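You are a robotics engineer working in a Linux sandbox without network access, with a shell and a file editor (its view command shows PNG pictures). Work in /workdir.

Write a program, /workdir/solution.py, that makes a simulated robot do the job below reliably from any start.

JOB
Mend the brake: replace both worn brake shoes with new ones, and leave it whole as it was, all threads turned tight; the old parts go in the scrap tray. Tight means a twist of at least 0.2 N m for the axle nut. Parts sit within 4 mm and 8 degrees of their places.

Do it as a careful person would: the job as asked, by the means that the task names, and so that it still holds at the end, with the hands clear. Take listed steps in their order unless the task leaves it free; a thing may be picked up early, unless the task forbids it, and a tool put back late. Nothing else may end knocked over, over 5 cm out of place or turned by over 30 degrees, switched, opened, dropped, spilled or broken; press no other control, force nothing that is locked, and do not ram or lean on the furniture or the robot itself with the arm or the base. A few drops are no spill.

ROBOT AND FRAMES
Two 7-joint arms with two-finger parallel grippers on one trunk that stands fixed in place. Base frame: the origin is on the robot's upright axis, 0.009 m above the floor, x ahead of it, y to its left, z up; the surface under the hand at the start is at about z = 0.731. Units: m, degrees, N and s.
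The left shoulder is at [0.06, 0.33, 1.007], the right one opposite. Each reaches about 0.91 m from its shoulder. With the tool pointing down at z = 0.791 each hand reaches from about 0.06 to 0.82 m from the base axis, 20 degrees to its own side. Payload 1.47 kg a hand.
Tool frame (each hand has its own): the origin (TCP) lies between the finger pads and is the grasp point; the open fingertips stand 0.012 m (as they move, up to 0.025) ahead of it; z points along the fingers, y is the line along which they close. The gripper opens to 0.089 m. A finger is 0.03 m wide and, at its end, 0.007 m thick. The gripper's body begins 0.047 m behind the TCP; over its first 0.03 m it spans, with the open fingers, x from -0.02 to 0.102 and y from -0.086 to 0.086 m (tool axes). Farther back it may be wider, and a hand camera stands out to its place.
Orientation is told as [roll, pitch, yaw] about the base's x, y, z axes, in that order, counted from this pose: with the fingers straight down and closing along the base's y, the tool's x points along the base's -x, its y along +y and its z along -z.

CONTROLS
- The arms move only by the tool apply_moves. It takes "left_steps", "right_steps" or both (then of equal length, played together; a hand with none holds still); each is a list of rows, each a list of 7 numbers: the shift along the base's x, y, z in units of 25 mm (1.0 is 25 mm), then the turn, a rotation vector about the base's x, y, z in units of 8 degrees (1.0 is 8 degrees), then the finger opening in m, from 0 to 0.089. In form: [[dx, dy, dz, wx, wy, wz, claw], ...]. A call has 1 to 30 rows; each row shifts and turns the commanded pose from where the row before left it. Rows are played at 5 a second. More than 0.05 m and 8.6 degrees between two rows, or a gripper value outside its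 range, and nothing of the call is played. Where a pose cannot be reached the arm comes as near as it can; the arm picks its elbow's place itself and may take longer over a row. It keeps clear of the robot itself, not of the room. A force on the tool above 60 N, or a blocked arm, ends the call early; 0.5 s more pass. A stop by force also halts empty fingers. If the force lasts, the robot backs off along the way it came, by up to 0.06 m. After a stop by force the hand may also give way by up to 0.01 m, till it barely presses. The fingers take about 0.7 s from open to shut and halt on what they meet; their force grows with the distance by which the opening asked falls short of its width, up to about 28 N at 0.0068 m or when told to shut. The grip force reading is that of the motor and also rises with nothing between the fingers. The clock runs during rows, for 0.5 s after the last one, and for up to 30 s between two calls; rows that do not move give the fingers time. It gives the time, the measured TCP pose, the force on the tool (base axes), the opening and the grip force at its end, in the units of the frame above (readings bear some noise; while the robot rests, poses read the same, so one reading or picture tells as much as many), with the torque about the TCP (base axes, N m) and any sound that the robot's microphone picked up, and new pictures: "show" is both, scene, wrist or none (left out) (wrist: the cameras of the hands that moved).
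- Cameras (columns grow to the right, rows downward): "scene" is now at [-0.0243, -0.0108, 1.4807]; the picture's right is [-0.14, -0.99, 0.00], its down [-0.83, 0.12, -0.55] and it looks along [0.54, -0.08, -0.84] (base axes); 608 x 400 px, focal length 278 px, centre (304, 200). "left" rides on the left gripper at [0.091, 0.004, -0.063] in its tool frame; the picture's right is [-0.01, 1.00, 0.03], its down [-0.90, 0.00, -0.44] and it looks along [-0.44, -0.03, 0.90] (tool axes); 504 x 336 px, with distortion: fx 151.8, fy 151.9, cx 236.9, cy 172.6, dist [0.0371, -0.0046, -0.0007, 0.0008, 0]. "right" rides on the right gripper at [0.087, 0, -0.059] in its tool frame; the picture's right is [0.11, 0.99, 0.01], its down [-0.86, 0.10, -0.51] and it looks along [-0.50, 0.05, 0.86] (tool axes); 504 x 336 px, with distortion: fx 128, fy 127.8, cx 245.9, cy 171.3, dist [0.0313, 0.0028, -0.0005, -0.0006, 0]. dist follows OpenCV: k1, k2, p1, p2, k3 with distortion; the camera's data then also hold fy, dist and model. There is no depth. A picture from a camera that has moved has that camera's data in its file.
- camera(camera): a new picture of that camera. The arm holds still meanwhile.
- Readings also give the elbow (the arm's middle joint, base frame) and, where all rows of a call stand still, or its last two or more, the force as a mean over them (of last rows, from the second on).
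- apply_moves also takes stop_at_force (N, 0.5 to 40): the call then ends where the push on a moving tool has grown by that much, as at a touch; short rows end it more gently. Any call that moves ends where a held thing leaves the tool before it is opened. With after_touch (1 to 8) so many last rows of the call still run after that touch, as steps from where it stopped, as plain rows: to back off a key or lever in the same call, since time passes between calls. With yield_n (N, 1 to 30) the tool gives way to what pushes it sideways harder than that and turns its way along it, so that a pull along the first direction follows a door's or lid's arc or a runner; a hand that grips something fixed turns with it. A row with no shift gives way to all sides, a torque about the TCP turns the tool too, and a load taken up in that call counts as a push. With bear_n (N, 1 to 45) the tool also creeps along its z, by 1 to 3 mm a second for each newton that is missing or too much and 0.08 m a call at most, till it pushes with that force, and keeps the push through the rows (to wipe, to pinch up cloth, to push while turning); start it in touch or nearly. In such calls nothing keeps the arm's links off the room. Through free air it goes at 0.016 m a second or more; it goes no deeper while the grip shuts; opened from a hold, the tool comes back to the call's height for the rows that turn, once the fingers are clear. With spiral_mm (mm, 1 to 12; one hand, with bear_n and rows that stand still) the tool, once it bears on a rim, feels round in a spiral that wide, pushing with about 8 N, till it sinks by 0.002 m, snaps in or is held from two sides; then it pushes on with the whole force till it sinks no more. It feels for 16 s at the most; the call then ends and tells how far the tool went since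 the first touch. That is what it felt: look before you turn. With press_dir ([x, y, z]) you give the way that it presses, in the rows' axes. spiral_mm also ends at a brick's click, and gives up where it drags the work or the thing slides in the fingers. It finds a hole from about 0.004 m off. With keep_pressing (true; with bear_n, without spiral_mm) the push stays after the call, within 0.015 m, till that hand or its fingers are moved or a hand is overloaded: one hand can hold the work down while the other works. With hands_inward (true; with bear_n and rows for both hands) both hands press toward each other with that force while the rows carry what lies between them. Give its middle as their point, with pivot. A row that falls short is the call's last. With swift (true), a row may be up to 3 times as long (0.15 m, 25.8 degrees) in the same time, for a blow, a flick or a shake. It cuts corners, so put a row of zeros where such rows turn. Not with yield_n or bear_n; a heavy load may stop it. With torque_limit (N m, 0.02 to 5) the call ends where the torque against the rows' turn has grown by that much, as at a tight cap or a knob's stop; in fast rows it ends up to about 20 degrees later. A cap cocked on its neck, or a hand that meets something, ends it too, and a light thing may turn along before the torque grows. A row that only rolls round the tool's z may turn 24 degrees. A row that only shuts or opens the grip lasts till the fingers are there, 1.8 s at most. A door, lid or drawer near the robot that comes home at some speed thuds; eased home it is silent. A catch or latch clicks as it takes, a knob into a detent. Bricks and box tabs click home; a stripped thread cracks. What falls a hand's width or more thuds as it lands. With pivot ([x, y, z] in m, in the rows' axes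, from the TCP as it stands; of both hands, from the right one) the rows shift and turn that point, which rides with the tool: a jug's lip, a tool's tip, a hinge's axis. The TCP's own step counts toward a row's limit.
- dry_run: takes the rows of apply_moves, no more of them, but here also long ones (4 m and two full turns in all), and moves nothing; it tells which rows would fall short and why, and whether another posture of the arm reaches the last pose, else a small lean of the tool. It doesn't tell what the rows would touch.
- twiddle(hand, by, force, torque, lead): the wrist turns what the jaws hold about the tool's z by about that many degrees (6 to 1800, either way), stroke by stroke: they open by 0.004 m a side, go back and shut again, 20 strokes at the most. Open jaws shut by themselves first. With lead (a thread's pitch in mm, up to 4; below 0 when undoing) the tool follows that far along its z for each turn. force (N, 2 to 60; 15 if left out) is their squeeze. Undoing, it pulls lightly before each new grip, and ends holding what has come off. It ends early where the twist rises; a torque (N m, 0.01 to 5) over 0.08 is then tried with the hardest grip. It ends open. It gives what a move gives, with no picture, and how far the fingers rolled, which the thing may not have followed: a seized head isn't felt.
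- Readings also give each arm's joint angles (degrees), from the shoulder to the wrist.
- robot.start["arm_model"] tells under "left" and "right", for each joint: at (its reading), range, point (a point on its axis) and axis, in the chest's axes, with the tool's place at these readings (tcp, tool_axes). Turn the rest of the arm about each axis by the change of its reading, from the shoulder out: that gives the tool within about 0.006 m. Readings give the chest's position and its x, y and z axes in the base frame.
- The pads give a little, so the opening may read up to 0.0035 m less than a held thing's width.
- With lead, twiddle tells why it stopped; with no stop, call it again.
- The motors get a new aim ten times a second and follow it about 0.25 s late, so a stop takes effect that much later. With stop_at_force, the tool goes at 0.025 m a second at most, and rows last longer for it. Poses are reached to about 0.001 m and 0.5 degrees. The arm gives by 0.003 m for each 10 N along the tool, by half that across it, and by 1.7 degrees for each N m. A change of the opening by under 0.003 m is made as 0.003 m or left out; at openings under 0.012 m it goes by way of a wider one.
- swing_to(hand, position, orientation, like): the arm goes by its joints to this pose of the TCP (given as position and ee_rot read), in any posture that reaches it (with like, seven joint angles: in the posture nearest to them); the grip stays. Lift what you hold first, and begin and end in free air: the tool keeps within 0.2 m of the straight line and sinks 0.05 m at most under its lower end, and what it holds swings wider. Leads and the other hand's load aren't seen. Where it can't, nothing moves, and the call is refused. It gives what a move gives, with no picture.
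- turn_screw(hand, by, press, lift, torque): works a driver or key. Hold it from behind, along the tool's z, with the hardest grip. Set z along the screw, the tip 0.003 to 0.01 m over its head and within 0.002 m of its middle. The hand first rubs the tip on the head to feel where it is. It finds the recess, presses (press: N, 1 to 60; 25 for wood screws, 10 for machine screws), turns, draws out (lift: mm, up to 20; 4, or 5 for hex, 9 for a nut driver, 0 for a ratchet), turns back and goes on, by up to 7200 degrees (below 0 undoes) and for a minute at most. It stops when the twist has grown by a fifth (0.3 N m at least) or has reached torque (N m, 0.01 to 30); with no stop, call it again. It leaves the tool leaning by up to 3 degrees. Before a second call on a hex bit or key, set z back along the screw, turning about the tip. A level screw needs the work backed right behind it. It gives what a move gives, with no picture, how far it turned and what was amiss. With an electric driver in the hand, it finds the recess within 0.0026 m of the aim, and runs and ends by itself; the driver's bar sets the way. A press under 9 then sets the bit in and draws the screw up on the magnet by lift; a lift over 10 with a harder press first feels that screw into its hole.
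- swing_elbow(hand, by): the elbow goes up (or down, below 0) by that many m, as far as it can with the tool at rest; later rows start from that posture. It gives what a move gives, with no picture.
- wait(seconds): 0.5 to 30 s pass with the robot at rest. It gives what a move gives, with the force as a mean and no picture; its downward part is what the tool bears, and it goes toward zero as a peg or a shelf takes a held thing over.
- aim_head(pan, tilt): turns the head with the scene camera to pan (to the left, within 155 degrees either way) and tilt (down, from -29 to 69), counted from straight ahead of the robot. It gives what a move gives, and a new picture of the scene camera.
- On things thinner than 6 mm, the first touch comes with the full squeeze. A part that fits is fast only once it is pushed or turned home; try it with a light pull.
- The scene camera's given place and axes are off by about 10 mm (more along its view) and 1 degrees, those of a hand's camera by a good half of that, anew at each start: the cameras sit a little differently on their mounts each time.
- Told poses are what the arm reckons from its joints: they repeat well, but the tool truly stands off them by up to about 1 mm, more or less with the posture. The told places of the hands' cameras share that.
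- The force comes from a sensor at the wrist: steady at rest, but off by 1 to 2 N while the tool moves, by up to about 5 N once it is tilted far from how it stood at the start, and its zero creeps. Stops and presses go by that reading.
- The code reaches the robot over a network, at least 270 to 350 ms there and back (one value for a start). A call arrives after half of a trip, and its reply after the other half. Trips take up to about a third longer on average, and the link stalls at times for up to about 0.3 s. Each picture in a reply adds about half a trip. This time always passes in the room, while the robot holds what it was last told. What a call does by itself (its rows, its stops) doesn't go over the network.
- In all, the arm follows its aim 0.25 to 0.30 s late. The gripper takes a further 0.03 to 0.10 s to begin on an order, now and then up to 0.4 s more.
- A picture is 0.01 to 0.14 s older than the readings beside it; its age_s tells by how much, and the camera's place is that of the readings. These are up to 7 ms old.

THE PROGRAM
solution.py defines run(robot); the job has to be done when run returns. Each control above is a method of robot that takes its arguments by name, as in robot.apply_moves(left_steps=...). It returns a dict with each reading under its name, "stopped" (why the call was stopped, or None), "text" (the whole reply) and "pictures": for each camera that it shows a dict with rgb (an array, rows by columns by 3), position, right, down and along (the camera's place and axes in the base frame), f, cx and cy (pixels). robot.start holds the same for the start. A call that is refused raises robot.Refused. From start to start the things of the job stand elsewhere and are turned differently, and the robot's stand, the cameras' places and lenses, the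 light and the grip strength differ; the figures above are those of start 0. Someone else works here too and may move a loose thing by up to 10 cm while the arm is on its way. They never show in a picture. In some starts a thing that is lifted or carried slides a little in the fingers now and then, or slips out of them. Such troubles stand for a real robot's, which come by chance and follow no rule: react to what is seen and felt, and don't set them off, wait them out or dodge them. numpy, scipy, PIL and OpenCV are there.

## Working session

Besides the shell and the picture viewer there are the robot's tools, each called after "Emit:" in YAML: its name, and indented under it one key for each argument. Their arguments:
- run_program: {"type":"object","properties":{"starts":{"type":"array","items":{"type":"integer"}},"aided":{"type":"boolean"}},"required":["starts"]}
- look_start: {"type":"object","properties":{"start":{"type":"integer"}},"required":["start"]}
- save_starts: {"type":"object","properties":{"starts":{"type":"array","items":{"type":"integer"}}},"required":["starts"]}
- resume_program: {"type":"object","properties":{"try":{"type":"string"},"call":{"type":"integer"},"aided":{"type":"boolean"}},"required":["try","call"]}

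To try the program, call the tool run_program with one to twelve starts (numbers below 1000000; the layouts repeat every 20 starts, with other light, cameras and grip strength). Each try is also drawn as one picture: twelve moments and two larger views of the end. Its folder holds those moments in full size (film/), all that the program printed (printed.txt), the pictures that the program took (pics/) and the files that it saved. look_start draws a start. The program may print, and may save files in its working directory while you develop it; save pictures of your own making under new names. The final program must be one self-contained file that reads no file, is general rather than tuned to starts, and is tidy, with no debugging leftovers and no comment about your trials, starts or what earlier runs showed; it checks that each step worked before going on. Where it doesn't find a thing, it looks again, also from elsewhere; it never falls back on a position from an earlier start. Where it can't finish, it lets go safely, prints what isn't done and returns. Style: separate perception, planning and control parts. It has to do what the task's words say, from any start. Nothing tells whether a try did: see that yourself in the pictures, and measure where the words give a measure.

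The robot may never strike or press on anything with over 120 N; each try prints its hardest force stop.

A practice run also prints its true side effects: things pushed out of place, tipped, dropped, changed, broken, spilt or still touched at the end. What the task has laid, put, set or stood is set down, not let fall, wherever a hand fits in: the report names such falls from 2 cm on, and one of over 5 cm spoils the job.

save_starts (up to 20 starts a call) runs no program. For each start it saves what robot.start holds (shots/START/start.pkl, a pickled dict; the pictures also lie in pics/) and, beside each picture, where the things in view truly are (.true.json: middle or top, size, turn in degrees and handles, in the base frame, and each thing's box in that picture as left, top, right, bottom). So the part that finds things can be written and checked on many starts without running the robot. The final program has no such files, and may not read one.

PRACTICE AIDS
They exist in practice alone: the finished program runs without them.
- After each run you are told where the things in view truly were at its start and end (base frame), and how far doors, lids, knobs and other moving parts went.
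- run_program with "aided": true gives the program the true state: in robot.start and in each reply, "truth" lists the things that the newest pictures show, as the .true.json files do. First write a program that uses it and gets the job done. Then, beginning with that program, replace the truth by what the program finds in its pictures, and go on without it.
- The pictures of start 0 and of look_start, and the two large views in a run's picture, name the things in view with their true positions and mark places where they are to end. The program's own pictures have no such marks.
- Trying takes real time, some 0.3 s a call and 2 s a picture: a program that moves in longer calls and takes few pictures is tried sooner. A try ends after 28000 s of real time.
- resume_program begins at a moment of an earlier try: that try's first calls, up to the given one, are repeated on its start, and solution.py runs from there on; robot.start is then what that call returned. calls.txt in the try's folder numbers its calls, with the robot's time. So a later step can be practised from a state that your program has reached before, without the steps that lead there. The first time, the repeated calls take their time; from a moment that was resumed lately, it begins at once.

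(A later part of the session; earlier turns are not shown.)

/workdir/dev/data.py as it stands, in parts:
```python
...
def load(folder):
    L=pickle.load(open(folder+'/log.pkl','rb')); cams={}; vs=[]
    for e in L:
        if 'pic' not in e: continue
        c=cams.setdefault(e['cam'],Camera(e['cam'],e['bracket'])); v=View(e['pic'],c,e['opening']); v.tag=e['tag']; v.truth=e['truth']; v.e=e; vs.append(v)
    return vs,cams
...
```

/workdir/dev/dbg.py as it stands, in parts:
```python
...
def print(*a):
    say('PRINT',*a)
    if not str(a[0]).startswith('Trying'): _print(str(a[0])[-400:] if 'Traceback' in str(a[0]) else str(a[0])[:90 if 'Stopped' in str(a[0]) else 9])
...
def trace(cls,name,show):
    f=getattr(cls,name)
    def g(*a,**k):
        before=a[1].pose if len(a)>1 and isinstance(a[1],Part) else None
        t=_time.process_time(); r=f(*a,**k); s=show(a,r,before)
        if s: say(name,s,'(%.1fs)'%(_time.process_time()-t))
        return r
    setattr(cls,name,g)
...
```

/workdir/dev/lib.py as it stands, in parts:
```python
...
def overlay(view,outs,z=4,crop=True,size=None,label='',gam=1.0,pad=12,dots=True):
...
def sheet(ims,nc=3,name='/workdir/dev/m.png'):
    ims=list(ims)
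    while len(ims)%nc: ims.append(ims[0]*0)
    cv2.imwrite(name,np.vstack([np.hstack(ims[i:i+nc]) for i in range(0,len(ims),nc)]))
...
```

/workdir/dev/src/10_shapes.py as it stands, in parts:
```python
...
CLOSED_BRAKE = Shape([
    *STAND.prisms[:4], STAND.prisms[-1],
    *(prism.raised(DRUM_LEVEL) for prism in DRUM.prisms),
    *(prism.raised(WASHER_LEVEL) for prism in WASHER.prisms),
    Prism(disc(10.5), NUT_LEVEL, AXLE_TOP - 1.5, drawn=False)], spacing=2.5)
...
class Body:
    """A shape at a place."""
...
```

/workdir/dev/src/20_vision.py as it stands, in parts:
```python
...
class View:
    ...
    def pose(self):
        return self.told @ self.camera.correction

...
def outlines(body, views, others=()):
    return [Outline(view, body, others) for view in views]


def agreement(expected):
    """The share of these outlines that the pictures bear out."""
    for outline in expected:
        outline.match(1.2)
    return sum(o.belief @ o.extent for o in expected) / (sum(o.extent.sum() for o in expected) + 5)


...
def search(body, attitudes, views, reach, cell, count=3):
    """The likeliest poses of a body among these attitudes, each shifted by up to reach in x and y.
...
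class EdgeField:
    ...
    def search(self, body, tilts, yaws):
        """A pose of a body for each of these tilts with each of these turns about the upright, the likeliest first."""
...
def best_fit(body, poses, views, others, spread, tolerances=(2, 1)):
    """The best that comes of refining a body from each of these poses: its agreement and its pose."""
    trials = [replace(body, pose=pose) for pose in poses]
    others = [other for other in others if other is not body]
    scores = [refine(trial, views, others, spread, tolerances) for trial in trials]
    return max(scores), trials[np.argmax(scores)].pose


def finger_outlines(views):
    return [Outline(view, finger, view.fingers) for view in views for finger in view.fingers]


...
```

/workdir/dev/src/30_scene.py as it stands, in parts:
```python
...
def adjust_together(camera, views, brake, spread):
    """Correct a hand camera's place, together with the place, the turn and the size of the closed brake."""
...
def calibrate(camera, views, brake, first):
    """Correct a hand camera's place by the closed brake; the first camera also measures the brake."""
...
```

```bash
cd /workdir/runs; awk -F'[[ ]' '$2>=440 && $2<=552' 029_start21/trace.txt | cut -c1-230; grep -E '^(46[0-9]|47[0-8]) ' 029_start21/moves.txt | sed 's/[a-z]* joints allow a turn about the tool.s z of//; s/aim \[[^]]*\]//' | cut -c1-420 | head -12
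```

```text
[440 1258s]    apply_moves r STOP touch [507.3 -26.4 867.2] [-0.1, 0.0, -0.2] 0.0312 
[443 1261s] confirm washer True ag [0.4] moved [-0.5  0.5 -0. ] [ 0.  -0.  -0.1] err [-0.3 -1.2  0.6] yaw -5/-58.0 tilt 0/0 (0.1s)
[443 1261s] fitting == axle nut right cost 0.1  [508.2 -27.7 874.8] (0.4s)
[447 1268s] missing  [] (0.0s)
[447 1268s] confirm axle nut True ag [0.55] moved [-0.5  0.9  0. ] [ 0.  -0.  -0.4] err [-0.2  0.5  0.6] yaw -85/-144.0 tilt 0/0 (0.1s)
[449 1274s] confirm axle nut True ag [0.63] moved [ 0.3 -1.3 -0. ] [0.  0.  0.4] err [ 0.1 -0.8  0.6] yaw -85/-144.0 tilt 0/0 (0.1s)
[457 1294s] follow axle nut None ag [0.34, 0.55] moved [-2.1 -0.4  1.3] [-0.2  0.9 -0.8] err [-1.2 -0.9  0.1] yaw -36/-95.0 tilt 1/0 (0.5s)
[457 1294s] sight_stand [-1.5  0.5 -0. ] (0.1s)
[459 1298s]    apply_moves r STOP touch [508.8 -26.5 883.6] [0.2, 0.2, -0.6] 0.0189 
[460 1300s]    apply_moves r STOP touch [508.8 -26.5 883.6] [0.1, 0.5, -0.4] 0.0189 
[461 1339s]    twiddle r STOP  [507.8 -26.5 880.9] [-0.2, -0.2, -0.5] 0.0291 ([-0.1, 1.5, 174.9], [0.04, -0.04, 0.01])
[463 1380s]    twiddle r STOP  [508.1 -26.7 879. ] [-0.4, 0.0, -0.3] 0.0291 ([-0.2, -0.1, 175.1], [0.01, -0.05, 0.01])
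[465 1420s]    twiddle r STOP  [507.8 -26.9 875.8] [-0.1, 0.1, -0.7] 0.0291 ([-0.3, -0.5, 175.0], [-0.02, -0.01, 0.02])
[467 1461s]    twiddle r STOP  [507.8 -26.6 873.5] [-0.3, -0.1, -0.5] 0.0291 ([-0.3, -0.5, 174.9], [0.01, -0.03, 0.02])
[469 1513s]    twiddle r STOP  [507.7 -26.3 872.6] [-0.3, 0.0, -0.5] 0.0291 ([-0.2, -0.1, 171.9], [0.02, -0.03, 0.01])
[471 1581s]    twiddle r STOP  [507.4 -28.2 871.8] [-0.3, 0.3, -1.2] 0.0324 ([0.0, -0.1, -120.5], [-0.04, -0.03, 0.01])
[473 1615s]    twiddle r STOP  [508.2 -26.3 871.8] [-0.1, 0.2, -0.5] 0.0309 ([0.0, 0.1, 61.6], [-0.01, -0.01, 0.0])
[475 1667s]    twiddle r STOP  [507.9 -26.8 871.5] [0.0, 0.1, -1.0] 0.03 ([0.0, 0.0, 55.5], [-0.03, 0.0, 0.01])
[477 1729s]    twiddle r STOP  [507.3 -23.3 872. ] [0.0, -0.3, -0.8] 0.03 ([0.1, 0.0, 56.6], [0.04, 0.02, 0.0])
[478 1730s] SETBACK the axle nut does not run down its thread till it is tight
[478 1730s] PRINT Trying again: the axle nut does not run down its thread till it is tight.
[492 1748s] locate axle nut True ag [0.57, 0.58] moved [ 1.1  0.2 -9.8] [  0.1  -0.2 -67.1] err [0.1 0.3 0.8] yaw -102/-162.0 tilt 0/0 (10.0s)
[492 1748s] fitting == axle nut left cost 0.1  [506.3 -26.6 874.9] (0.4s)
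[498 1770s] missing  [('tray', 0.58), ('worn r', 0.53), ('worn l', 0.55)] (0.3s)
[498 1770s] confirm axle nut True ag [0.52] moved [ 0.1 -0.7  0. ] [ 0.   0.  -0.3] err [ 0.1 -0.4  0.8] yaw -103/-162.0 tilt 0/0 (0.0s)
[500 1772s] confirm axle nut True ag [0.5] moved [ 0.5 -0.2  0. ] [0.  0.  0.2] err [ 0.7 -0.6  0.8] yaw -103/-162.0 tilt 0/0 (0.1s)
[503 1850s]    twiddle l STOP  [507.6 -26.1 875.5] [-0.6, -0.6, -0.7] 0.0291 ([0.2, -0.5, 108.0], [0.09, -0.12, 0.0])
[505 1918s]    twiddle l STOP  [507.1 -27.4 879.1] [-0.4, -0.6, -1.0] 0.0291 ([-0.4, -0.1, -167.4], [0.1, -0.09, 0.0])
[507 1943s]    twiddle l STOP it turns too hard, or the strokes slip, at about 0.63 N m [508.5 -26.6 879.6] [-0.5, -0.7, -0.9] 0.0324 ([0.2, -0.2, -118.3], [0.11, -0.11, 0.0])
[509 1959s]    twiddle l STOP the grip shut on nothing [507.9 -27.  883.7] [0.1, -0.7, -0.4] 0.0111 ([0.1, 0.1, -99.6], [0.08, -0.05, -0.01])
[511 2021s]    twiddle l STOP it turns too hard, or the strokes slip, at about 0.39 N m [507.4 -27.4 883.1] [-0.2, -0.6, -1.2] 0.018 ([0.0, -0.1, 50.5], [0.09, -0.07, 0.0])
[513 2064s]    twiddle l STOP it turns too hard, or the strokes slip, at about 0.36 N m [507.7 -26.  886.1] [-0.1, -0.7, -1.0] 0.0189 ([-0.3, 0.1, 62.6], [0.1, -0.06, 0.0])
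[514 2065s] SETBACK the axle nut does not come off
[514 2065s] PRINT Trying again: the axle nut does not come off.
[527 2083s] locate axle nut True ag [0.56, 0.56] moved [-0.7  0.3 -0.2] [-0.  -0.   2.3] err [-0.  -0.3  0.6] yaw -100/-159.0 tilt 0/0 (8.8s)
[527 2083s] fitting == axle nut right cost 0.1  [506.3 -26.6 874.9] (0.4s)
[533 2104s] missing  [('tray', 0.57), ('worn r', 0.54), ('worn l', 0.53)] (0.3s)
[533 2104s] confirm axle nut True ag [0.67] moved [0.8 0.8 0. ] [-0.   0.   1.5] err [0.7 0.5 0.6] yaw -99/-159.0 tilt 0/0 (0.0s)
[535 2106s] confirm axle nut True ag [0.68] moved [-0.1 -0.   0. ] [-0.   0.   0.6] err [0.6 0.4 0.6] yaw -98/-159.0 tilt 0/0 (0.1s)
[538 2190s]    twiddle r STOP  [507.  -26.3 874.9] [-0.4, -0.3, -1.2] 0.0291 ([0.0, 0.1, 173.7], [0.06, -0.05, 0.01])
[540 2265s]    twiddle r STOP  [507.5 -26.7 877.6] [0.1, -0.1, -0.9] 0.0291 ([0.1, 0.4, -117.2], [0.03, 0.04, 0.01])
[542 2302s]    twiddle r STOP it turns too hard, or the strokes slip, at about 0.54 N m [508.  -27.1 878.6] [-0.2, 0.5, -0.5] 0.0309 ([-0.3, 0.3, -57.9], [-0.07, -0.01, 0.01])
[544 2339s]    twiddle r STOP it turns too hard, or the strokes slip, at about 0.46 N m [507.6 -26.4 879.4] [-0.4, 0.2, -0.7] 0.0309 ([0.3, 0.0, -59.0], [0.0, -0.05, 0.0])
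[546 2355s]    twiddle r STOP the grip shut on nothing [507.7 -26.2 885.9] [-0.4, 0.1, -1.0] 0.0 ([-0.2, -0.4, 40.8], [0.01, -0.05, 0.0])
[548 2358s]    twiddle r STOP the jaws are shut, and hold nothing [505.9 -26.2 885.9] [-0.4, 0.1, -1.0] 0.0 ([0.1, 0.0, 40.8], [0.01, -0.04, 0.01])
[549 2359s] SETBACK the axle nut does not come off
[549 2359s] PRINT Trying again: the axle nut does not come off.
460 feel/move/_play apply_moves r rows 11  pos [508.8 -26.5 883.6] rot [-0.1, 0.8, 175.4] J [ 24  18  12 108  -5  53  42] F [0.1, 0.5, -0.4] w 0.0189 | : [140.0, -250.0] stopped in row 4 (right hand): the force on the tool changed by as much as was asked; the commanded pose now lies on the row's line, as far along as the tool got
461 insert/screw_on/twiddle twiddle r rows 0  pos [507.8 -26.5 880.9] rot [-0.1, 1.5, 174.9] J [ 25  18  10 109  -5  52  43] F [-0.2, -0.2, -0.5] w 0.0291 | fingers rolled: 540.0 strokes: 5
462 centre_on_axle/move/_play apply_moves r rows 1  pos [506.3 -27.  881. ] rot [-0.2, -0.2, 174.9] J [ 24  19  11 108  -4  54  42] F [-0.5, -0.3, -0.5] w 0.0291 | : [140.0, -250.0]
463 insert/screw_on/twiddle twiddle r rows 0  pos [508.1 -26.7 879. ] rot [-0.2, -0.1, 175.1] J [ 25  19  10 108  -4  53  42] F [-0.4, 0.0, -0.3] w 0.0291 | fingers rolled: 540.0 strokes: 5
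464 centre_on_axle/move/_play apply_moves r rows 1  pos [506.1 -26.4 879.1] rot [-0.3, -0.1, 175.1] J [ 25  19  10 108  -4  53  42] F [-0.3, -0.3, -0.6] w 0.0291 | : [140.0, -250.0]
465 insert/screw_on/twiddle twiddle r rows 0  pos [507.8 -26.9 875.8] rot [-0.3, -0.5, 175.0] J [ 25  19  10 108  -3  53  41] F [-0.1, 0.1, -0.7] w 0.0291 | fingers rolled: 540.0 strokes: 5
466 centre_on_axle/move/_play apply_moves r rows 1  pos [506.7 -26.8 876. ] rot [-0.3, -0.5, 175.0] J [ 25  19  10 108  -3  53  41] F [-0.2, 0.1, -0.6] w 0.0291 | : [140.0, -250.0]
467 insert/screw_on/twiddle twiddle r rows 0  pos [507.8 -26.6 873.5] rot [-0.3, -0.5, 174.9] J [ 25  20  10 108  -3  53  41] F [-0.3, -0.1, -0.5] w 0.0291 | fingers rolled: 540.0 strokes: 5
468 centre_on_axle/move/_play apply_moves r rows 1  pos [506.  -26.8 873.6] rot [-0.4, -0.5, 174.9] J [ 25  19  10 108  -3  53  41] F [-0.1, -0.3, -0.5] w 0.0291 | : [140.0, -250.0]
469 insert/screw_on/twiddle twiddle r rows 0  pos [507.7 -26.3 872.6] rot [-0.2, -0.1, 171.9] J [ 26  19   9 108  -4  52  45] F [-0.3, 0.0, -0.5] w 0.0291 | fingers rolled: 540.0 strokes: 6
470 centre_on_axle/move/_play apply_moves r rows 1  pos [506.5 -26.4 872.7] rot [-0.2, -0.1, 171.9] J [ 26  19   9 109  -4  52  45] F [-0.2, 0.4, -0.5] w 0.0291 | : [140.0, -250.0]
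471 insert/screw_on/twiddle twiddle r rows 0  pos [507.4 -28.2 871.8] rot [0.0, -0.1, -120.5] J [ 17  20  18 108  -8  53 -20] F [-0.3, 0.3, -1.2] w 0.0324 | fingers rolled: 535.0 strokes: 8
```

```bash
cd /workdir/runs; awk -F'[[ ]' '($2>=380 && $2<=445) || ($2>=612 && $2<=672) || ($2>=820 && $2<=860) || $2<60' 029_start28/trace.txt | cut -c1-200 | grep -v PRINT
```

```text
[47 142s]    apply_moves r STOP touch [499.  115.7 769.3] [0.0, -0.1, 0.5] 0.0179 
[48 143s]    apply_moves r STOP touch [499.1 115.8 769.3] [0.1, -0.2, 0.4] 0.0179 
[57 168s]    apply_moves l STOP touch [499.1 116.3 769.7] [0.1, -0.1, -0.2] 0.0179 
[58 170s]    apply_moves l STOP touch [499.4 116.2 769.7] [0.1, 0.0, -0.1] 0.0179 
[58 170s] survey [654.5  73.6 747.2] scale 0.989 trims [-3.3 -3.7] 13 (56.8s)
[58 170s] parking == drum left cost 1.4  [477.2 120.9 807.2] (0.5s)
[58 170s] parking == axle nut left cost 0.2  [526.7 -31.6 775. ] (1.0s)
[386 1070s] follow washer None ag [0.43, 0.44] moved [0.2 1.  0.9] [ 1.9  0.1 -0. ] err [ 0.4 -1.2  1.3] yaw -76/-75.0 tilt 2/0 (0.7s)
[386 1070s] sight_stand [ 0.9 -0.1  0. ] (0.1s)
[388 1074s]    apply_moves l STOP touch [655.4  74.1 887.4] [0.6, -0.6, -0.2] 0.0317 
[389 1076s]    apply_moves l STOP touch [655.4  72.  881.6] [1.9, -2.8, -0.8] 0.0317 
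[390 1078s]    apply_moves l STOP touch [655.4  72.3 877. ] [2.0, -3.1, -1.0] 0.0317 
[391 1080s]    apply_moves l STOP touch [655.4  72.3 873. ] [2.2, -3.2, -1.1] 0.0317 
[392 1082s]    apply_moves l STOP touch [655.3  72.3 871.5] [2.3, -3.3, -1.0] 0.0317 
[393 1084s]    apply_moves l STOP touch [655.5  72.3 869.1] [1.8, -3.0, -1.0] 0.0317 
[394 1085s]    apply_moves l STOP touch [655.3  72.5 869. ] [2.3, -3.2, -1.2] 0.0317 
[396 1087s] follow washer None ag [0.43, 0.44] moved [-0.  -0.3  0.1] [ 1.2 -0.1 -0.1] err [ 1.  -1.3  1.7] yaw -75/-74.0 tilt 2/1 (0.6s)
[396 1087s] sight_stand [ 0.9 -0.3 -0. ] (0.1s)
[398 1092s]    apply_moves l STOP touch [655.3  75.8 887.1] [0.6, -0.8, -0.1] 0.0317 
[399 1093s]    apply_moves l STOP touch [654.8  75.9 887.1] [0.3, -0.6, 0.0] 0.0317 
[402 1100s]    apply_moves l STOP touch [656.2  73.  868.3] [-0.1, -2.0, -0.1] 0.0317 
[403 1102s]    apply_moves l STOP touch [656.3  73.  868.3] [-0.2, -1.5, -0.5] 0.0317 
[406 1107s]    apply_moves l STOP touch [655.8  76.2 887.3] [0.4, -0.6, 0.0] 0.0317 
[407 1108s]    apply_moves l STOP touch [656.   76.  887.2] [0.6, -0.7, -0.2] 0.0317 
[410 1112s]    apply_moves l STOP touch [653.8  73.9 887.4] [0.4, -0.6, 0.3] 0.0317 
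[411 1114s]    apply_moves l STOP touch [653.7  74.3 887.3] [0.2, -0.6, -0.2] 0.0317 
[414 1121s]    apply_moves l STOP touch [655.6  72.3 868.6] [0.4, -0.7, 0.2] 0.0317 
[415 1122s]    apply_moves l STOP touch [655.5  72.1 868.6] [0.5, -0.8, 0.1] 0.0317 
[418 1128s]    apply_moves l STOP touch [656.9  74.3 887. ] [0.4, -0.6, -0.2] 0.0317 
[419 1129s]    apply_moves l STOP touch [656.9  74.4 887.1] [0.5, -0.5, 0.0] 0.0317 
[422 1133s]    apply_moves l STOP touch [655.9  76.2 887.2] [0.6, -0.6, 0.0] 0.0317 
[423 1135s]    apply_moves l STOP touch [655.5  76.1 887.2] [0.2, -0.5, -0.3] 0.0317 
[426 1139s]    apply_moves l STOP touch [653.1  74.9 887.2] [0.3, -0.7, -0.1] 0.0317 
[427 1141s]    apply_moves l STOP touch [653.6  75.  887.2] [0.2, -0.5, 0.1] 0.0317 
[430 1145s]    apply_moves l STOP touch [653.8  73.  887.1] [0.9, -0.3, -0.4] 0.0317 
[431 1147s]    apply_moves l STOP touch [653.2  72.5 887.2] [0.4, -0.4, -0.1] 0.0317 
[434 1154s]    apply_moves l STOP touch [655.4  72.  868.4] [0.5, -0.9, -0.1] 0.0317 
[435 1155s]    apply_moves l STOP touch [655.4  72.  868.4] [0.5, -0.7, 0.1] 0.0317 
[438 1160s]    apply_moves l STOP touch [656.3  72.4 886. ] [0.3, -0.5, -1.3] 0.0317 
[439 1163s]    apply_moves l STOP touch [656.4  72.6 871.7] [-2.8, 0.0, -1.0] 0.0317 
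[440 1165s]    apply_moves l STOP touch [656.5  72.4 868.4] [-2.1, -0.1, -0.7] 0.0317 
[441 1166s]    apply_moves l STOP touch [656.4  72.4 868.3] [-2.7, 0.0, -0.2] 0.0317 
[442 1168s] SETBACK the washer does not go into its place
[442 1168s] parking == drum right cost 1.1  [ 712.8 -124.2  809.7] (0.4s)
[442 1168s] parking == washer left cost 0.2  [498.9 116.7 772.2] (0.8s)
[619 1528s] follow washer None ag [0.53, 0.54] moved [-0.9  0.2  0.6] [-0.6 -0.1  0. ] err [ 0.3 -0.6  0.7] yaw -46/-45.0 tilt 1/0 (0.6s)
[619 1528s] sight_stand [ 0.4 -1.3  0. ] (0.1s)
[621 1533s]    apply_moves l STOP touch [655.9  70.6 887.2] [0.5, -0.6, -0.2] 0.0317 
[622 1535s]    apply_moves l STOP touch [655.9  70.8 887.2] [0.6, -0.6, -0.3] 0.0317 
[624 1536s] follow washer None ag [0.5, 0.51] moved [0.2 0.  0.3] [-0.3 -1.1  0.1] err [ 1.  -0.4  1.1] yaw -45/-45.0 tilt 1/1 (0.6s)
[624 1536s] sight_stand [ 0.2 -1.3  0. ] (0.1s)
[626 1543s]    apply_moves l STOP touch [656.7  72.4 868.2] [1.5, -0.1, 0.0] 0.0317 
[627 1544s]    apply_moves l STOP touch [656.9  72.3 868.2] [1.1, 0.4, 0.1] 0.0317 
[630 1552s]    apply_moves l STOP touch [657.   72.4 868.2] [1.4, 0.2, -0.3] 0.0317 
[631 1554s]    apply_moves l STOP touch [656.9  72.4 868.2] [1.1, 0.4, -0.2] 0.0317 
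[634 1559s]    apply_moves l STOP touch [656.6  72.7 883.7] [1.6, -0.9, -1.0] 0.0317 
[635 1562s]    apply_moves l STOP touch [656.4  72.7 867.9] [3.8, -0.3, -0.7] 0.0317 
[636 1564s]    apply_moves l STOP touch [656.4  72.9 867.9] [3.7, -0.2, -0.5] 0.0317 
[639 1567s] confirm washer True ag [0.45] moved [ 0.5  1.  -0. ] [-0. -0. -0.] err [1.3 0.3 2. ] yaw -46/-45.0 tilt 0/0 (0.1s)
[639 1567s] fitting == axle nut left cost 1.8 STOPOVER [513.7 112.7 777.5] (1.5s)
[643 1576s] missing  [] (0.0s)
[643 1576s] confirm axle nut True ag [0.43] moved [ 0.  -0.8 -0.2] [ 0.   0.  -0.1] err [ 0.2 -2.3 -1.8] yaw -170/70.0 tilt 17/0 (0.1s)
[645 1582s] confirm axle nut True ag [0.46] moved [1.1 1.2 0. ] [-0.1  0.1  0.1] err [ 1.4 -1.  -1.8] yaw -170/70.0 tilt 17/0 (0.1s)
[647 1587s]    apply_moves l STOP touch [530.6 -31.3 774. ] [0.6, -0.5, -0.4] 0.0403 
[648 1588s]    apply_moves l STOP touch [530.8 -31.2 774. ] [0.6, -0.7, 0.3] 0.0377 
[648 1588s] SETBACK the fingers met something beside the axle nut
[662 1608s] locate axle nut True ag [0.49, 0.49] moved [-0.3  1.   0.7] [   7.1   -3.6 -122.7] err [ 1.  -0.  -1.1] yaw 69/70.0 tilt 19/0 (8.0s)
[662 1608s] fitting == axle nut left cost 1.8 STOPOVER [551.4 -29.  777.5] (1.5s)
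[665 1622s] missing  [] (0.0s)
[665 1622s] confirm axle nut True ag [0.37] moved [ 0.6 -0.3 -0.1] [-0.1  0.1  0. ] err [ 1.7 -0.3 -1.2] yaw 69/70.0 tilt 18/0 (0.1s)
[667 1628s] confirm axle nut True ag [0.35] moved [-1.6  0.   0.7] [-0.3  0.1 -0.2] err [ 0.1 -0.3 -0.6] yaw 69/70.0 tilt 18/0 (0.1s)
[669 1633s]    apply_moves l STOP touch [528.2 -37.  776.5] [-0.4, -0.5, 0.9] 0.0385 
[670 1634s]    apply_moves l STOP touch [528.4 -36.6 776.6] [0.5, -1.0, 0.9] 0.0387 
[670 1634s] SETBACK the fingers met something beside the axle nut
[821 1976s] confirm axle nut True ag [0.31] moved [-0.1  0.4  0.1] [0.  0.  0.1] err [ 0.6  0.2 -2.1] yaw 72/70.0 tilt 10/0 (0.1s)
[823 1981s]    apply_moves l STOP touch [526.7 -34.8 772.7] [0.6, -0.6, -0.4] 0.0268 
[824 1982s]    apply_moves l STOP touch [526.8 -35.  772.7] [0.5, -0.8, -0.5] 0.0268 
[824 1982s] SETBACK the fingers met something beside the axle nut
[838 2007s] locate axle nut True ag [0.49, 0.49] moved [-1.   0.7  1.1] [25.5 24.3 -2.3] err [-0.4  1.  -1. ] yaw 60/70.0 tilt 41/0 (7.9s)
[838 2007s] fitting == axle nut right cost 3.4 STOPOVER [548.6 -28.5 777.5] (1.4s)
[845 2032s] missing  [('worn l', 0.35)] (0.3s)
[845 2032s] confirm axle nut False ag [0.0] moved [0. 0. 0.] [0. 0. 0.] err [-0.4  1.  -1. ] yaw 60/70.0 tilt 41/0 (0.0s)
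[856 2052s] locate axle nut True ag [0.43, 0.43] moved [ 0.7 -0.5  4.7] [ -43.4   22.2 -109.2] err [0.3 0.5 3.7] yaw -48/70.0 tilt 0/0 (7.3s)
[856 2052s] fitting == axle nut left cost 0.0  [654.7  72.3 876.3] (0.4s)
```

```bash
cd /workdir/dev; cat /tmp/d1.log | wc -l; pgrep -f d1.py; grep -E '^(469|471|473|475|477|503|505) ' ../runs/029_start21/moves.txt | sed 's/.*| //'; grep -h "twiddle.*torque" ../runs/029_*/trace.txt | cut -c1-170 | head -4; cat > v8.py <<'EOF'
from data import *
for f in sorted(glob.glob('/workdir/runs/02[5689]_start*')):
    L=pickle.load(open(f+'/log.pkl','rb')); last=L[-1]
    T=[t for e in L[:14] for t in e.get('truth') or []]
    g=lambda n:[t for t in T if t['name']==n][0]
    m=re.search(r'trims \[(.*?)\]',open(f+'/trace.txt').read())
    z=np.mean([g('scrap tray')['foot_top_z'][0],g('new brake shoe')['foot_top_z'][0]]); w=g('axle washer')['centre'][2]
    print(f[-11:],'bench err %.1f washer err %.1f scale %.3f/%.3f'%((last['frame'][2,3]-z)*1000,(last['frame'][2,3]+0.0999*last['scale']-w)*1000,last['scale'],g('ribbed alloy drum')['size'][0]/0.1446),m and m.group(1),[(e['cam'][0],round(e['pic']['f'])) for e in (L[1],L[7])],[np.round(c[:3,3]*1000,1) for c in last['corr'].values()])
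EOF
python v8.py
```

```text
72
fingers rolled: 540.0 strokes: 6
fingers rolled: 535.0 strokes: 8
fingers rolled: 540.0 strokes: 4
fingers rolled: 540.0 strokes: 5
fingers rolled: 540.0 strokes: 8
fingers rolled: -485.0 strokes: 8
fingers rolled: -720.0 strokes: 6
[428 1373s]    twiddle l STOP the twist at the wrist rose to the torque asked for [483.9   1.3 859.4] [-0.1, 0.6, -0.5] 0.0293 ([0.4, 0.6, 142.8], [-0.07, -0.02, 0.0])
[395 1285s]    twiddle l STOP the twist at the wrist rose to the torque asked for [546.6  98.4 873. ] [-0.5, 0.5, 0.0] 0.0284 ([-0.2, 0.1, 39.9], [-0.06, -0.06, 0.03])
[399 1225s]    twiddle l STOP the twist at the wrist rose to the torque asked for [575.9  42.3 869.9] [0.3, -0.2, -0.4] 0.0297 ([0.0, 0.3, 102.6], [0.05, 0.04, 0.02])
[400 1283s]    twiddle l STOP the twist at the wrist rose to the torque asked for [479.7 -45.9 856.9] [0.7, -0.3, -0.1] 0.0276 ([0.2, -0.4, 120.5], [0.06, 0.12, 0.0])
/025_start1 bench err 0.4 washer err 0.8 scale 1.005/0.996 -0.5 -0.1 [('r', 146), ('l', 146)] [array([ 2. , -8.2,  1.1]), array([ -3.2,  -7.6, -11.5])]
025_start13 bench err -0.2 washer err 0.3 scale 0.936/0.927 -0.7 -0.2 [('r', 136), ('l', 173)] [array([-3.1, -3.5, 12.5]), array([-2.3, -3.6, -3.1])]
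/025_start2 bench err 0.6 washer err 0.7 scale 0.982/0.975 -0.8 -1.  [('r', 152), ('l', 161)] [array([ -3.2,   5.2, -15.3]), array([ 0.1,  2.2, -3.9])]
/025_start4 bench err -0.1 washer err 0.8 scale 0.999/0.989 -1.2 -0.6 [('l', 135), ('r', 178)] [array([ 0.7,  3.6, -1.3]), array([  4.8,  -1.7, -10.6])]
/025_start6 bench err 0.8 washer err 0.3 scale 0.966/0.961 -1.  -1.1 [('l', 159), ('r', 139)] [array([-0.4,  1.7,  4.5]), array([ 0.7,  8.5, -1.7])]
/025_start9 bench err 1.0 washer err 0.4 scale 0.955/0.947 -1.5 -0.8 [('l', 170), ('r', 186)] [array([-0.5,  1.7,  0.3]), array([ 1.9, -1.7,  6.2])]
/026_start0 bench err -0.7 washer err -0.1 scale 0.997/0.989 -0.3 -0.3 [('l', 152), ('r', 128)] [array([ 1.7, -2.6, -3.8]), array([ 4.5, -4.5,  1.6])]
026_start10 bench err -0.2 washer err 0.1 scale 0.984/0.975 -0.8 -0.4 [('l', 163), ('r', 162)] [array([ 2.5, -1.8, 15.5]), array([-7.8,  0.5,  2.6])]
026_start13 bench err -0.5 washer err 0.2 scale 0.937/0.927 -0.3 -0.2 [('r', 136), ('l', 173)] [array([-3.2, -3.4, 12.5]), array([-2.5, -3.6, -3.1])]
026_start15 bench err 1.2 washer err 0.4 scale 0.993/0.982 -1.3 -1.1 [('l', 129), ('r', 170)] [array([ 0.9, -0.1,  1.1]), array([ 2.2, -5.1, 11.8])]
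026_start16 bench err -0.6 washer err -0.8 scale 0.939/0.934 -0.1 -0.3 [('l', 167), ('r', 127)] [array([-5.3,  4.1, 14.4]), array([  0.9,   1. , -11.6])]
026_start17 bench err -0.6 washer err 0.2 scale 0.939/0.927 -0.1 -0.3 [('l', 156), ('r', 140)] [array([ 7.6, -3.8,  2.7]), array([ 5.6,  1.8, -4.1])]
026_start18 bench err 1.0 washer err 0.3 scale 1.004/0.996 -1.1 -0.6 [('l', 143), ('r', 159)] [array([-2.2, -6.6, -5.7]), array([ 3.6,  2.1, 16.5])]
026_start19 bench err -0.6 washer err 0.2 scale 0.949/0.941 -0.8 -0.4 [('l', 165), ('r', 143)] [array([-4.2, -0.7,  0.2]), array([ 3.4, -5.5, -1.2])]
/026_start3 bench err 0.7 washer err 0.2 scale 0.976/0.968 -0.9 -1.  [('l', 174), ('r', 163)] [array([ 4.6, -6.1,  4.5]), array([-1.1, -2. ,  5.5])]
/026_start5 bench err 0.0 washer err 0.8 scale 0.939/0.927 -0.3 -0.6 [('r', 140), ('l', 151)] [array([  0.9,   2.1, -14.6]), array([1.6, 5. , 5.2])]
/026_start7 bench err 0.2 washer err 0.5 scale 0.984/0.975 -0.7 -0.4 [('l', 145), ('r', 186)] [array([ 2. ,  0.8, -9.2]), array([4.3, 0.4, 8.2])]
/026_start8 bench err -0.2 washer err 0.3 scale 1.006/0.996 -0.5 -0.7 [('l', 178), ('r', 153)] [array([-1.2,  1.6, -8.5]), array([ 6.1,  1.4, -0.5])]
028_start10 bench err 0.1 washer err 0.2 scale 0.982/0.975 -0.9 -0.7 [('l', 163), ('r', 162)] [array([ 2.5, -1.9, 15.5]), array([-7.7,  0.4,  2.6])]
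028_start13 bench err -0.6 washer err 0.1 scale 0.937/0.927 -0.3 -0.3 [('r', 136), ('l', 173)] [array([-3.1, -3.4, 12.5]), array([-2.5, -3.5, -3.1])]
028_start21 bench err 1.2 washer err 0.5 scale 0.995/0.996 -1.3 -1.7 [('r', 153), ('l', 147)] [array([ 3.3, -3.3, -3.2]), array([ 0.9,  4.5, 13.8])]
028_start22 bench err -0.1 washer err -0.2 scale 0.980/0.975 -0.5 -0.5 [('r', 165), ('l', 152)] [array([ -3.9,   4.7, -15.8]), array([-3.8, -1.2,  2.8])]
028_start23 bench err 0.6 washer err -0.1 scale 0.974/0.968 -0.2 -0.7 [('l', 146), ('r', 149)] [array([-1.9,  0.3,  2.3]), array([ 5.2, -0.9, 13.9])]
028_start24 bench err -0.1 washer err 0.7 scale 0.999/0.989 None [('l', 156), ('r', 160)] [array([-2.4,  5.1, 10.3]), array([ 4. , -0.2, -5.3])]
028_start25 bench err -0.5 washer err 0.1 scale 0.937/0.927 -0.7 -0.8 [('r', 141), ('l', 226)] [array([ 3.7,  3.7, -0.3]), array([1.2, 2.6, 4.4])]
028_start26 bench err 0.5 washer err 0.1 scale 0.967/0.961 -0.4 -0.9 [('l', 159), ('r', 146)] [array([2.2, 0.3, 1.8]), array([ 1.7, -2.5, -5.1])]
028_start27 bench err -0.5 washer err -0.2 scale 0.984/0.975  0.  -0.3 [('l', 131), ('r', 186)] [array([ 2.2, -4.7, -9.8]), array([ 1.7,  3.2, 11.2])]
028_start31 bench err 0.2 washer err 0.5 scale 0.995/0.989 -0.5 -0.2 [('r', 138), ('l', 142)] [array([ 2.9, -0.8, -1. ]), array([ -0.9,   1.6, -13.3])]
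028_start32 bench err -0.4 washer err 0.4 scale 0.959/0.947 -1.1 -0.5 [('l', 126), ('r', 189)] [array([7.3, 0.3, 7.3]), array([-2.5, -5. , -3. ])]
028_start34 bench err 1.0 washer err 1.4 scale 1.005/0.996 -1.2 -0.6 [('l', 147), ('r', 156)] [array([ 1.9, -0.5,  8.8]), array([-0.5, -8.6, -8.2])]
029_start20 bench err 0.1 washer err 0.6 scale 0.996/0.989 -0.8 -0.9 [('l', 171), ('r', 148)] [array([ 9.6,  0.6, 12.7]), array([  5.3,   5. , -17.2])]
029_start21 bench err 1.2 washer err 0.6 scale 0.995/0.996 -1.4 -1.8 [('r', 153), ('l', 147)] [array([ 3.4, -3.3, -3.2]), array([ 2.1,  3.1, 14.6])]
029_start23 bench err 0.5 washer err -0.1 scale 0.975/0.968  0.  -0.9 [('l', 146), ('r', 149)] [array([-1.9,  0.3,  2.3]), array([ 5.3, -0.8, 13.9])]
029_start24 bench err -0.3 washer err 0.5 scale 0.999/0.989 -0.7 -0.7 [('l', 156), ('r', 160)] [array([-2.4,  5.1, 10.3]), array([ 4.2, -0.1, -5.3])]
029_start25 bench err -1.0 washer err -0.3 scale 0.938/0.927 -0.3 -0.4 [('r', 141), ('l', 226)] [array([ 3.7,  3.7, -0.4]), array([1. , 2.6, 4.3])]
029_start28 bench err 3.2 washer err 2.0 scale 0.989/0.996 -3.3 -3.7 [('l', 204), ('r', 155)] [array([ 0.2,  3.7, -1.6]), array([ 1.4, -2.1, -5.3])]
029_start29 bench err -0.2 washer err -0.8 scale 0.955/0.947 -0.3 -0.8 [('l', 163), ('r', 189)] [array([ 3.6, -0.9, -4.5]), array([-2.4,  0.9,  9. ])]
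029_start30 bench err -0.3 washer err -0.0 scale 0.984/0.975 -0.8 -0.3 [('l', 181), ('r', 164)] [array([-0.2,  1. ,  0.6]), array([ 3. ,  1.5, -4.5])]
029_start33 bench err -1.2 washer err -0.6 scale 0.937/0.927 0.1 0.  [('l', 157), ('r', 129)] [array([-1.8,  2.7, -3.7]), array([  9.1,   5.3, -13.5])]
029_start34 bench err 1.3 washer err 1.6 scale 1.004/0.996 -1.5 -0.9 [('l', 147), ('r', 156)] [array([ 1.9, -0.5,  8.9]), array([-0.4, -8.6, -8.3])]
029_start35 bench err 0.1 washer err -0.7 scale 0.993/0.982 -0.6 -0.8 [('l', 147), ('r', 224)] [array([-0.2, -0. ,  1.9]), array([ 1.4, -5.4, -3.5])]
029_start36 bench err -0.0 washer err -0.2 scale 0.939/0.934 -0.8 -0.4 [('l', 152), ('r', 203)] [array([ 4.6, -0.3, 16.7]), array([-1.5, -1.4, -2.2])]
```

```bash
cd /workdir/dev; cat > v8.py <<'EOF'
from data import *
f='/workdir/runs/029_start28'
allv,cams=load(f)
L=pickle.load(open(f+'/log.pkl','rb'))[-1]
for k,c in L['corr'].items(): cams[k].correction=c
b=Body(CLOSED_BRAKE,L['frame'],L['scale'])
print(agreement(finger_outlines(allv[1:7])),agreement(finger_outlines(allv[7:13])),agreement(outlines(b,allv[1:7])),agreement(outlines(b,allv[7:13])))
sheet([overlay(v,finger_outlines([v])+outlines(b,[v]),crop=False,z=1.2) for v in allv[1:7]],3)
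b2=replace(b); calibrate(cams['right'],allv[7:13],b2,True); print(b2.pose[:3,3]*1000,b2.scale,b.pose[:3,3]*1000)
EOF
python v8.py
```

```text
0.5570136039903144 0.4875562332801467 0.2916149264507175 0.42750344467439266
[654.78  74.11 744.38] 1.0050404158234605 [654.54  73.58 747.23]
```

View /workdir/dev/m.png

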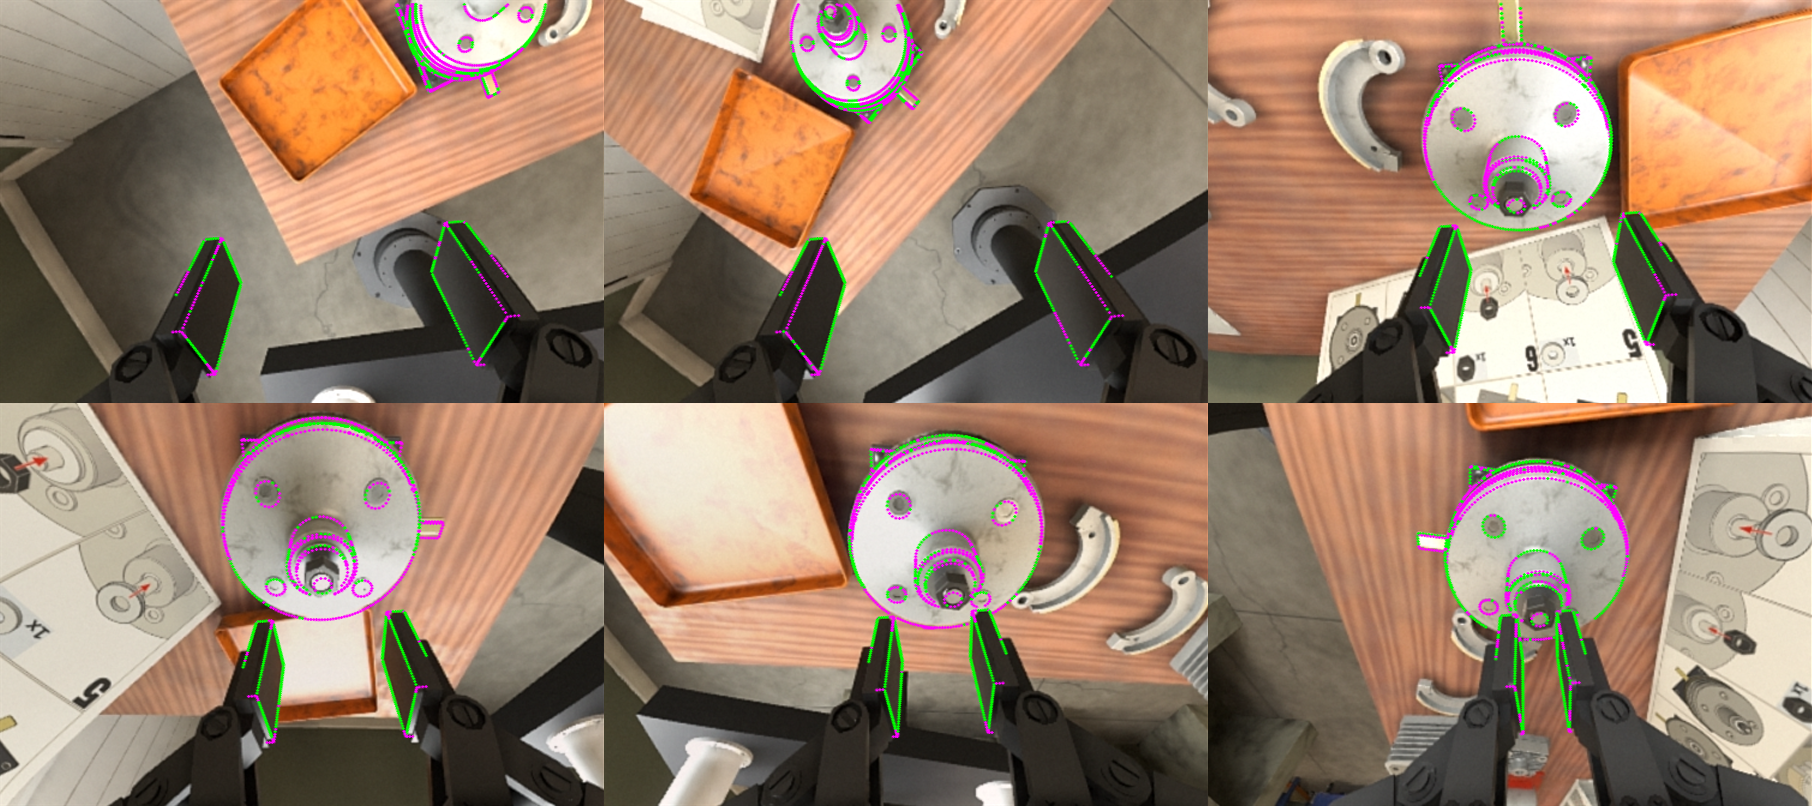

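```bash
cd /workdir/dev; cat >> v8.py <<'EOF'
calibrate(cams['left'],allv[1:7],b2,False); print(b2.pose[:3,3]*1000,b2.scale,agreement(outlines(b2,allv[1:7])),agreement(finger_outlines(allv[1:7])),cams['left'].correction[:3,3]*1000)
for i in range(3):
    adjust_together(cams['left'],allv[1:7],b2,(3,3,5,2,0.03)); print(b2.pose[:3,3]*1000,b2.scale,agreement(outlines(b2,allv[1:7])),agreement(finger_outlines(allv[1:7])))
for v in allv[1:13]:
    a=agreement(outlines(b2,[v])); s,p=best_fit(b2,[b2.pose],[v],[],(3,3,.01,.01,.01,1),(4,2,1)); print(v.camera.name,v.e['n'],'%.2f %.2f'%(a,s),(p-b2.pose)[:3,3]*1000,v.e['pic'].get('age_s'))
EOF
python v8.py | tail -17; sed -n 3,14p ../runs/029_start28/moves.txt | cut -c1-200
```

```text
[654.78  74.11 744.38] 1.0050404158234605 [654.54  73.58 747.23]
[655.37  72.92 744.69] 1.00516898759259 0.5038881479298131 0.5612011337357444 [ 0.13  2.69 -1.26]
[655.37  72.92 744.71] 1.0051464825785592 0.5038688684469107 0.561317529684412
[655.37  72.92 744.71] 1.0051467798346347 0.5038685872549415 0.5613094107704005
[655.37  72.92 744.71] 1.0051467799555316 0.5038685867447809 0.5613094129124265
left 5 0.48 0.48 [ 0.14 -0.15  0.  ] 0.037
left 7 0.48 0.49 [-0.3   0.23  0.  ] 0.035
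left 11 0.53 0.53 [ 0.13 -0.04  0.  ] 0.03
left 14 0.49 0.49 [-0.07 -0.1  -0.  ] 0.046
left 17 0.53 0.54 [-0.12  0.18 -0.  ] 0.033
left 20 0.50 0.50 [-0.05  0.03 -0.  ] 0.015
right 27 0.38 0.42 [-0.41  1.02 -0.  ] 0.019
right 29 0.40 0.46 [-0.79  0.95 -0.  ] 0.044
right 33 0.36 0.44 [-0.74  1.14 -0.  ] 0.026
right 36 0.29 0.49 [-0.42  1.34 -0.  ] 0.045
right 39 0.33 0.53 [-0.7   1.11 -0.  ] 0.028
right 42 0.38 0.48 [-0.79  1.22  0.  ] 0.027
4 send/travel/swing swing_to l rows 0 aim [ 469.   283.2 1031.4] pos [ 469.5  283.3 1031.5] rot [-0.1, 26.9, 173.6] J [  6 -32   0 146   0  40   0] F [0.0, 0.4, -0.4] w 0.0889 | 
6 send/travel/swing swing_to l rows 0 aim [ 443.5   99.2 1031.4] pos [ 443.4  100.7 1030.7] rot [0.1, 26.9, 149.3] J [ 30 -25   1 140   1  37   0] F [-0.2, 0.5, -0.1] w 0.0889 | 
8 send/travel/swing swing_to l rows 0 aim [543.9  84.7 973.2] pos [544.   85.  973.2] rot [0.0, 13.5, 83.2] J [ 23  11  -2 104  15  62 -82] F [0.0, 0.3, -0.3] w 0.0889 | 
9 send/travel/swing swing_to l rows 0 aim [648.   83.7 915. ] pos [648.6  84.  914.8] rot [-0.1, -0.1, 17.1] J [  21   36    2   76   -1   68 -140] F [0.2, 0.2, 0.0] w 0.0889 | 
10 look_from/grip/_play apply_moves l rows 2 aim [648.   83.7 915. ] pos [648.2  83.9 914.9] rot [-0.1, -0.1, 17.2] J [  21   36    2   76   -1   68 -139] F [0.1, 0.0, -0.2] w 0.0699 | left joints all
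12 send/travel/swing swing_to l rows 0 aim [648.   83.7 915. ] pos [648.   83.9 915.3] rot [0.0, 0.0, 110.9] J [ 23  36   0  75   0  69 -46] F [0.2, 0.2, -0.1] w 0.0699 | 
13 look_from/grip/_play apply_moves l rows 2 aim [648.   83.7 915. ] pos [648.1  83.9 915.1] rot [0.0, 0.0, 110.9] J [ 23  36   0  75   0  69 -46] F [0.1, 0.1, -0.2] w 0.0499 | left joints allow a tur
15 send/travel/swing swing_to l rows 0 aim [648.   83.7 915. ] pos [648.2  83.6 915. ] rot [0.2, -0.1, -156.0] J [23 36  0 75  1 69 46] F [0.3, 0.2, 0.0] w 0.0499 | 
16 look_from/grip/_play apply_moves l rows 2 aim [648.   83.7 915. ] pos [648.3  83.5 915.2] rot [0.2, -0.1, -156.1] J [23 36  0 75  0 69 46] F [0.3, 0.2, -0.1] w 0.0348 | left joints allow a turn abo
18 send/travel/swing swing_to l rows 0 aim [648.   83.7 915. ] pos [647.7  83.8 915.4] rot [-0.1, -0.1, -62.7] J [ 25  36  -3  76   2  69 139] F [0.2, 0.3, -0.3] w 0.0348 | 
19 look_from/grip/_play apply_moves l rows 2 aim [648.   83.7 915. ] pos [647.7  83.8 915.3] rot [-0.1, -0.1, -62.8] J [ 25  36  -3  76   2  69 139] F [0.2, 0.3, -0.3] w 0.0179 | left joints allow a t
21 retire/travel/swing swing_to l rows 0 aim [579.9 294.2 975.7] pos [579.4 294.2 976.3] rot [0.3, -0.1, -112.0] J [  6   9  -2 104   1  66  72] F [0.1, 0.1, -0.2] w 0.0179 | 
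```

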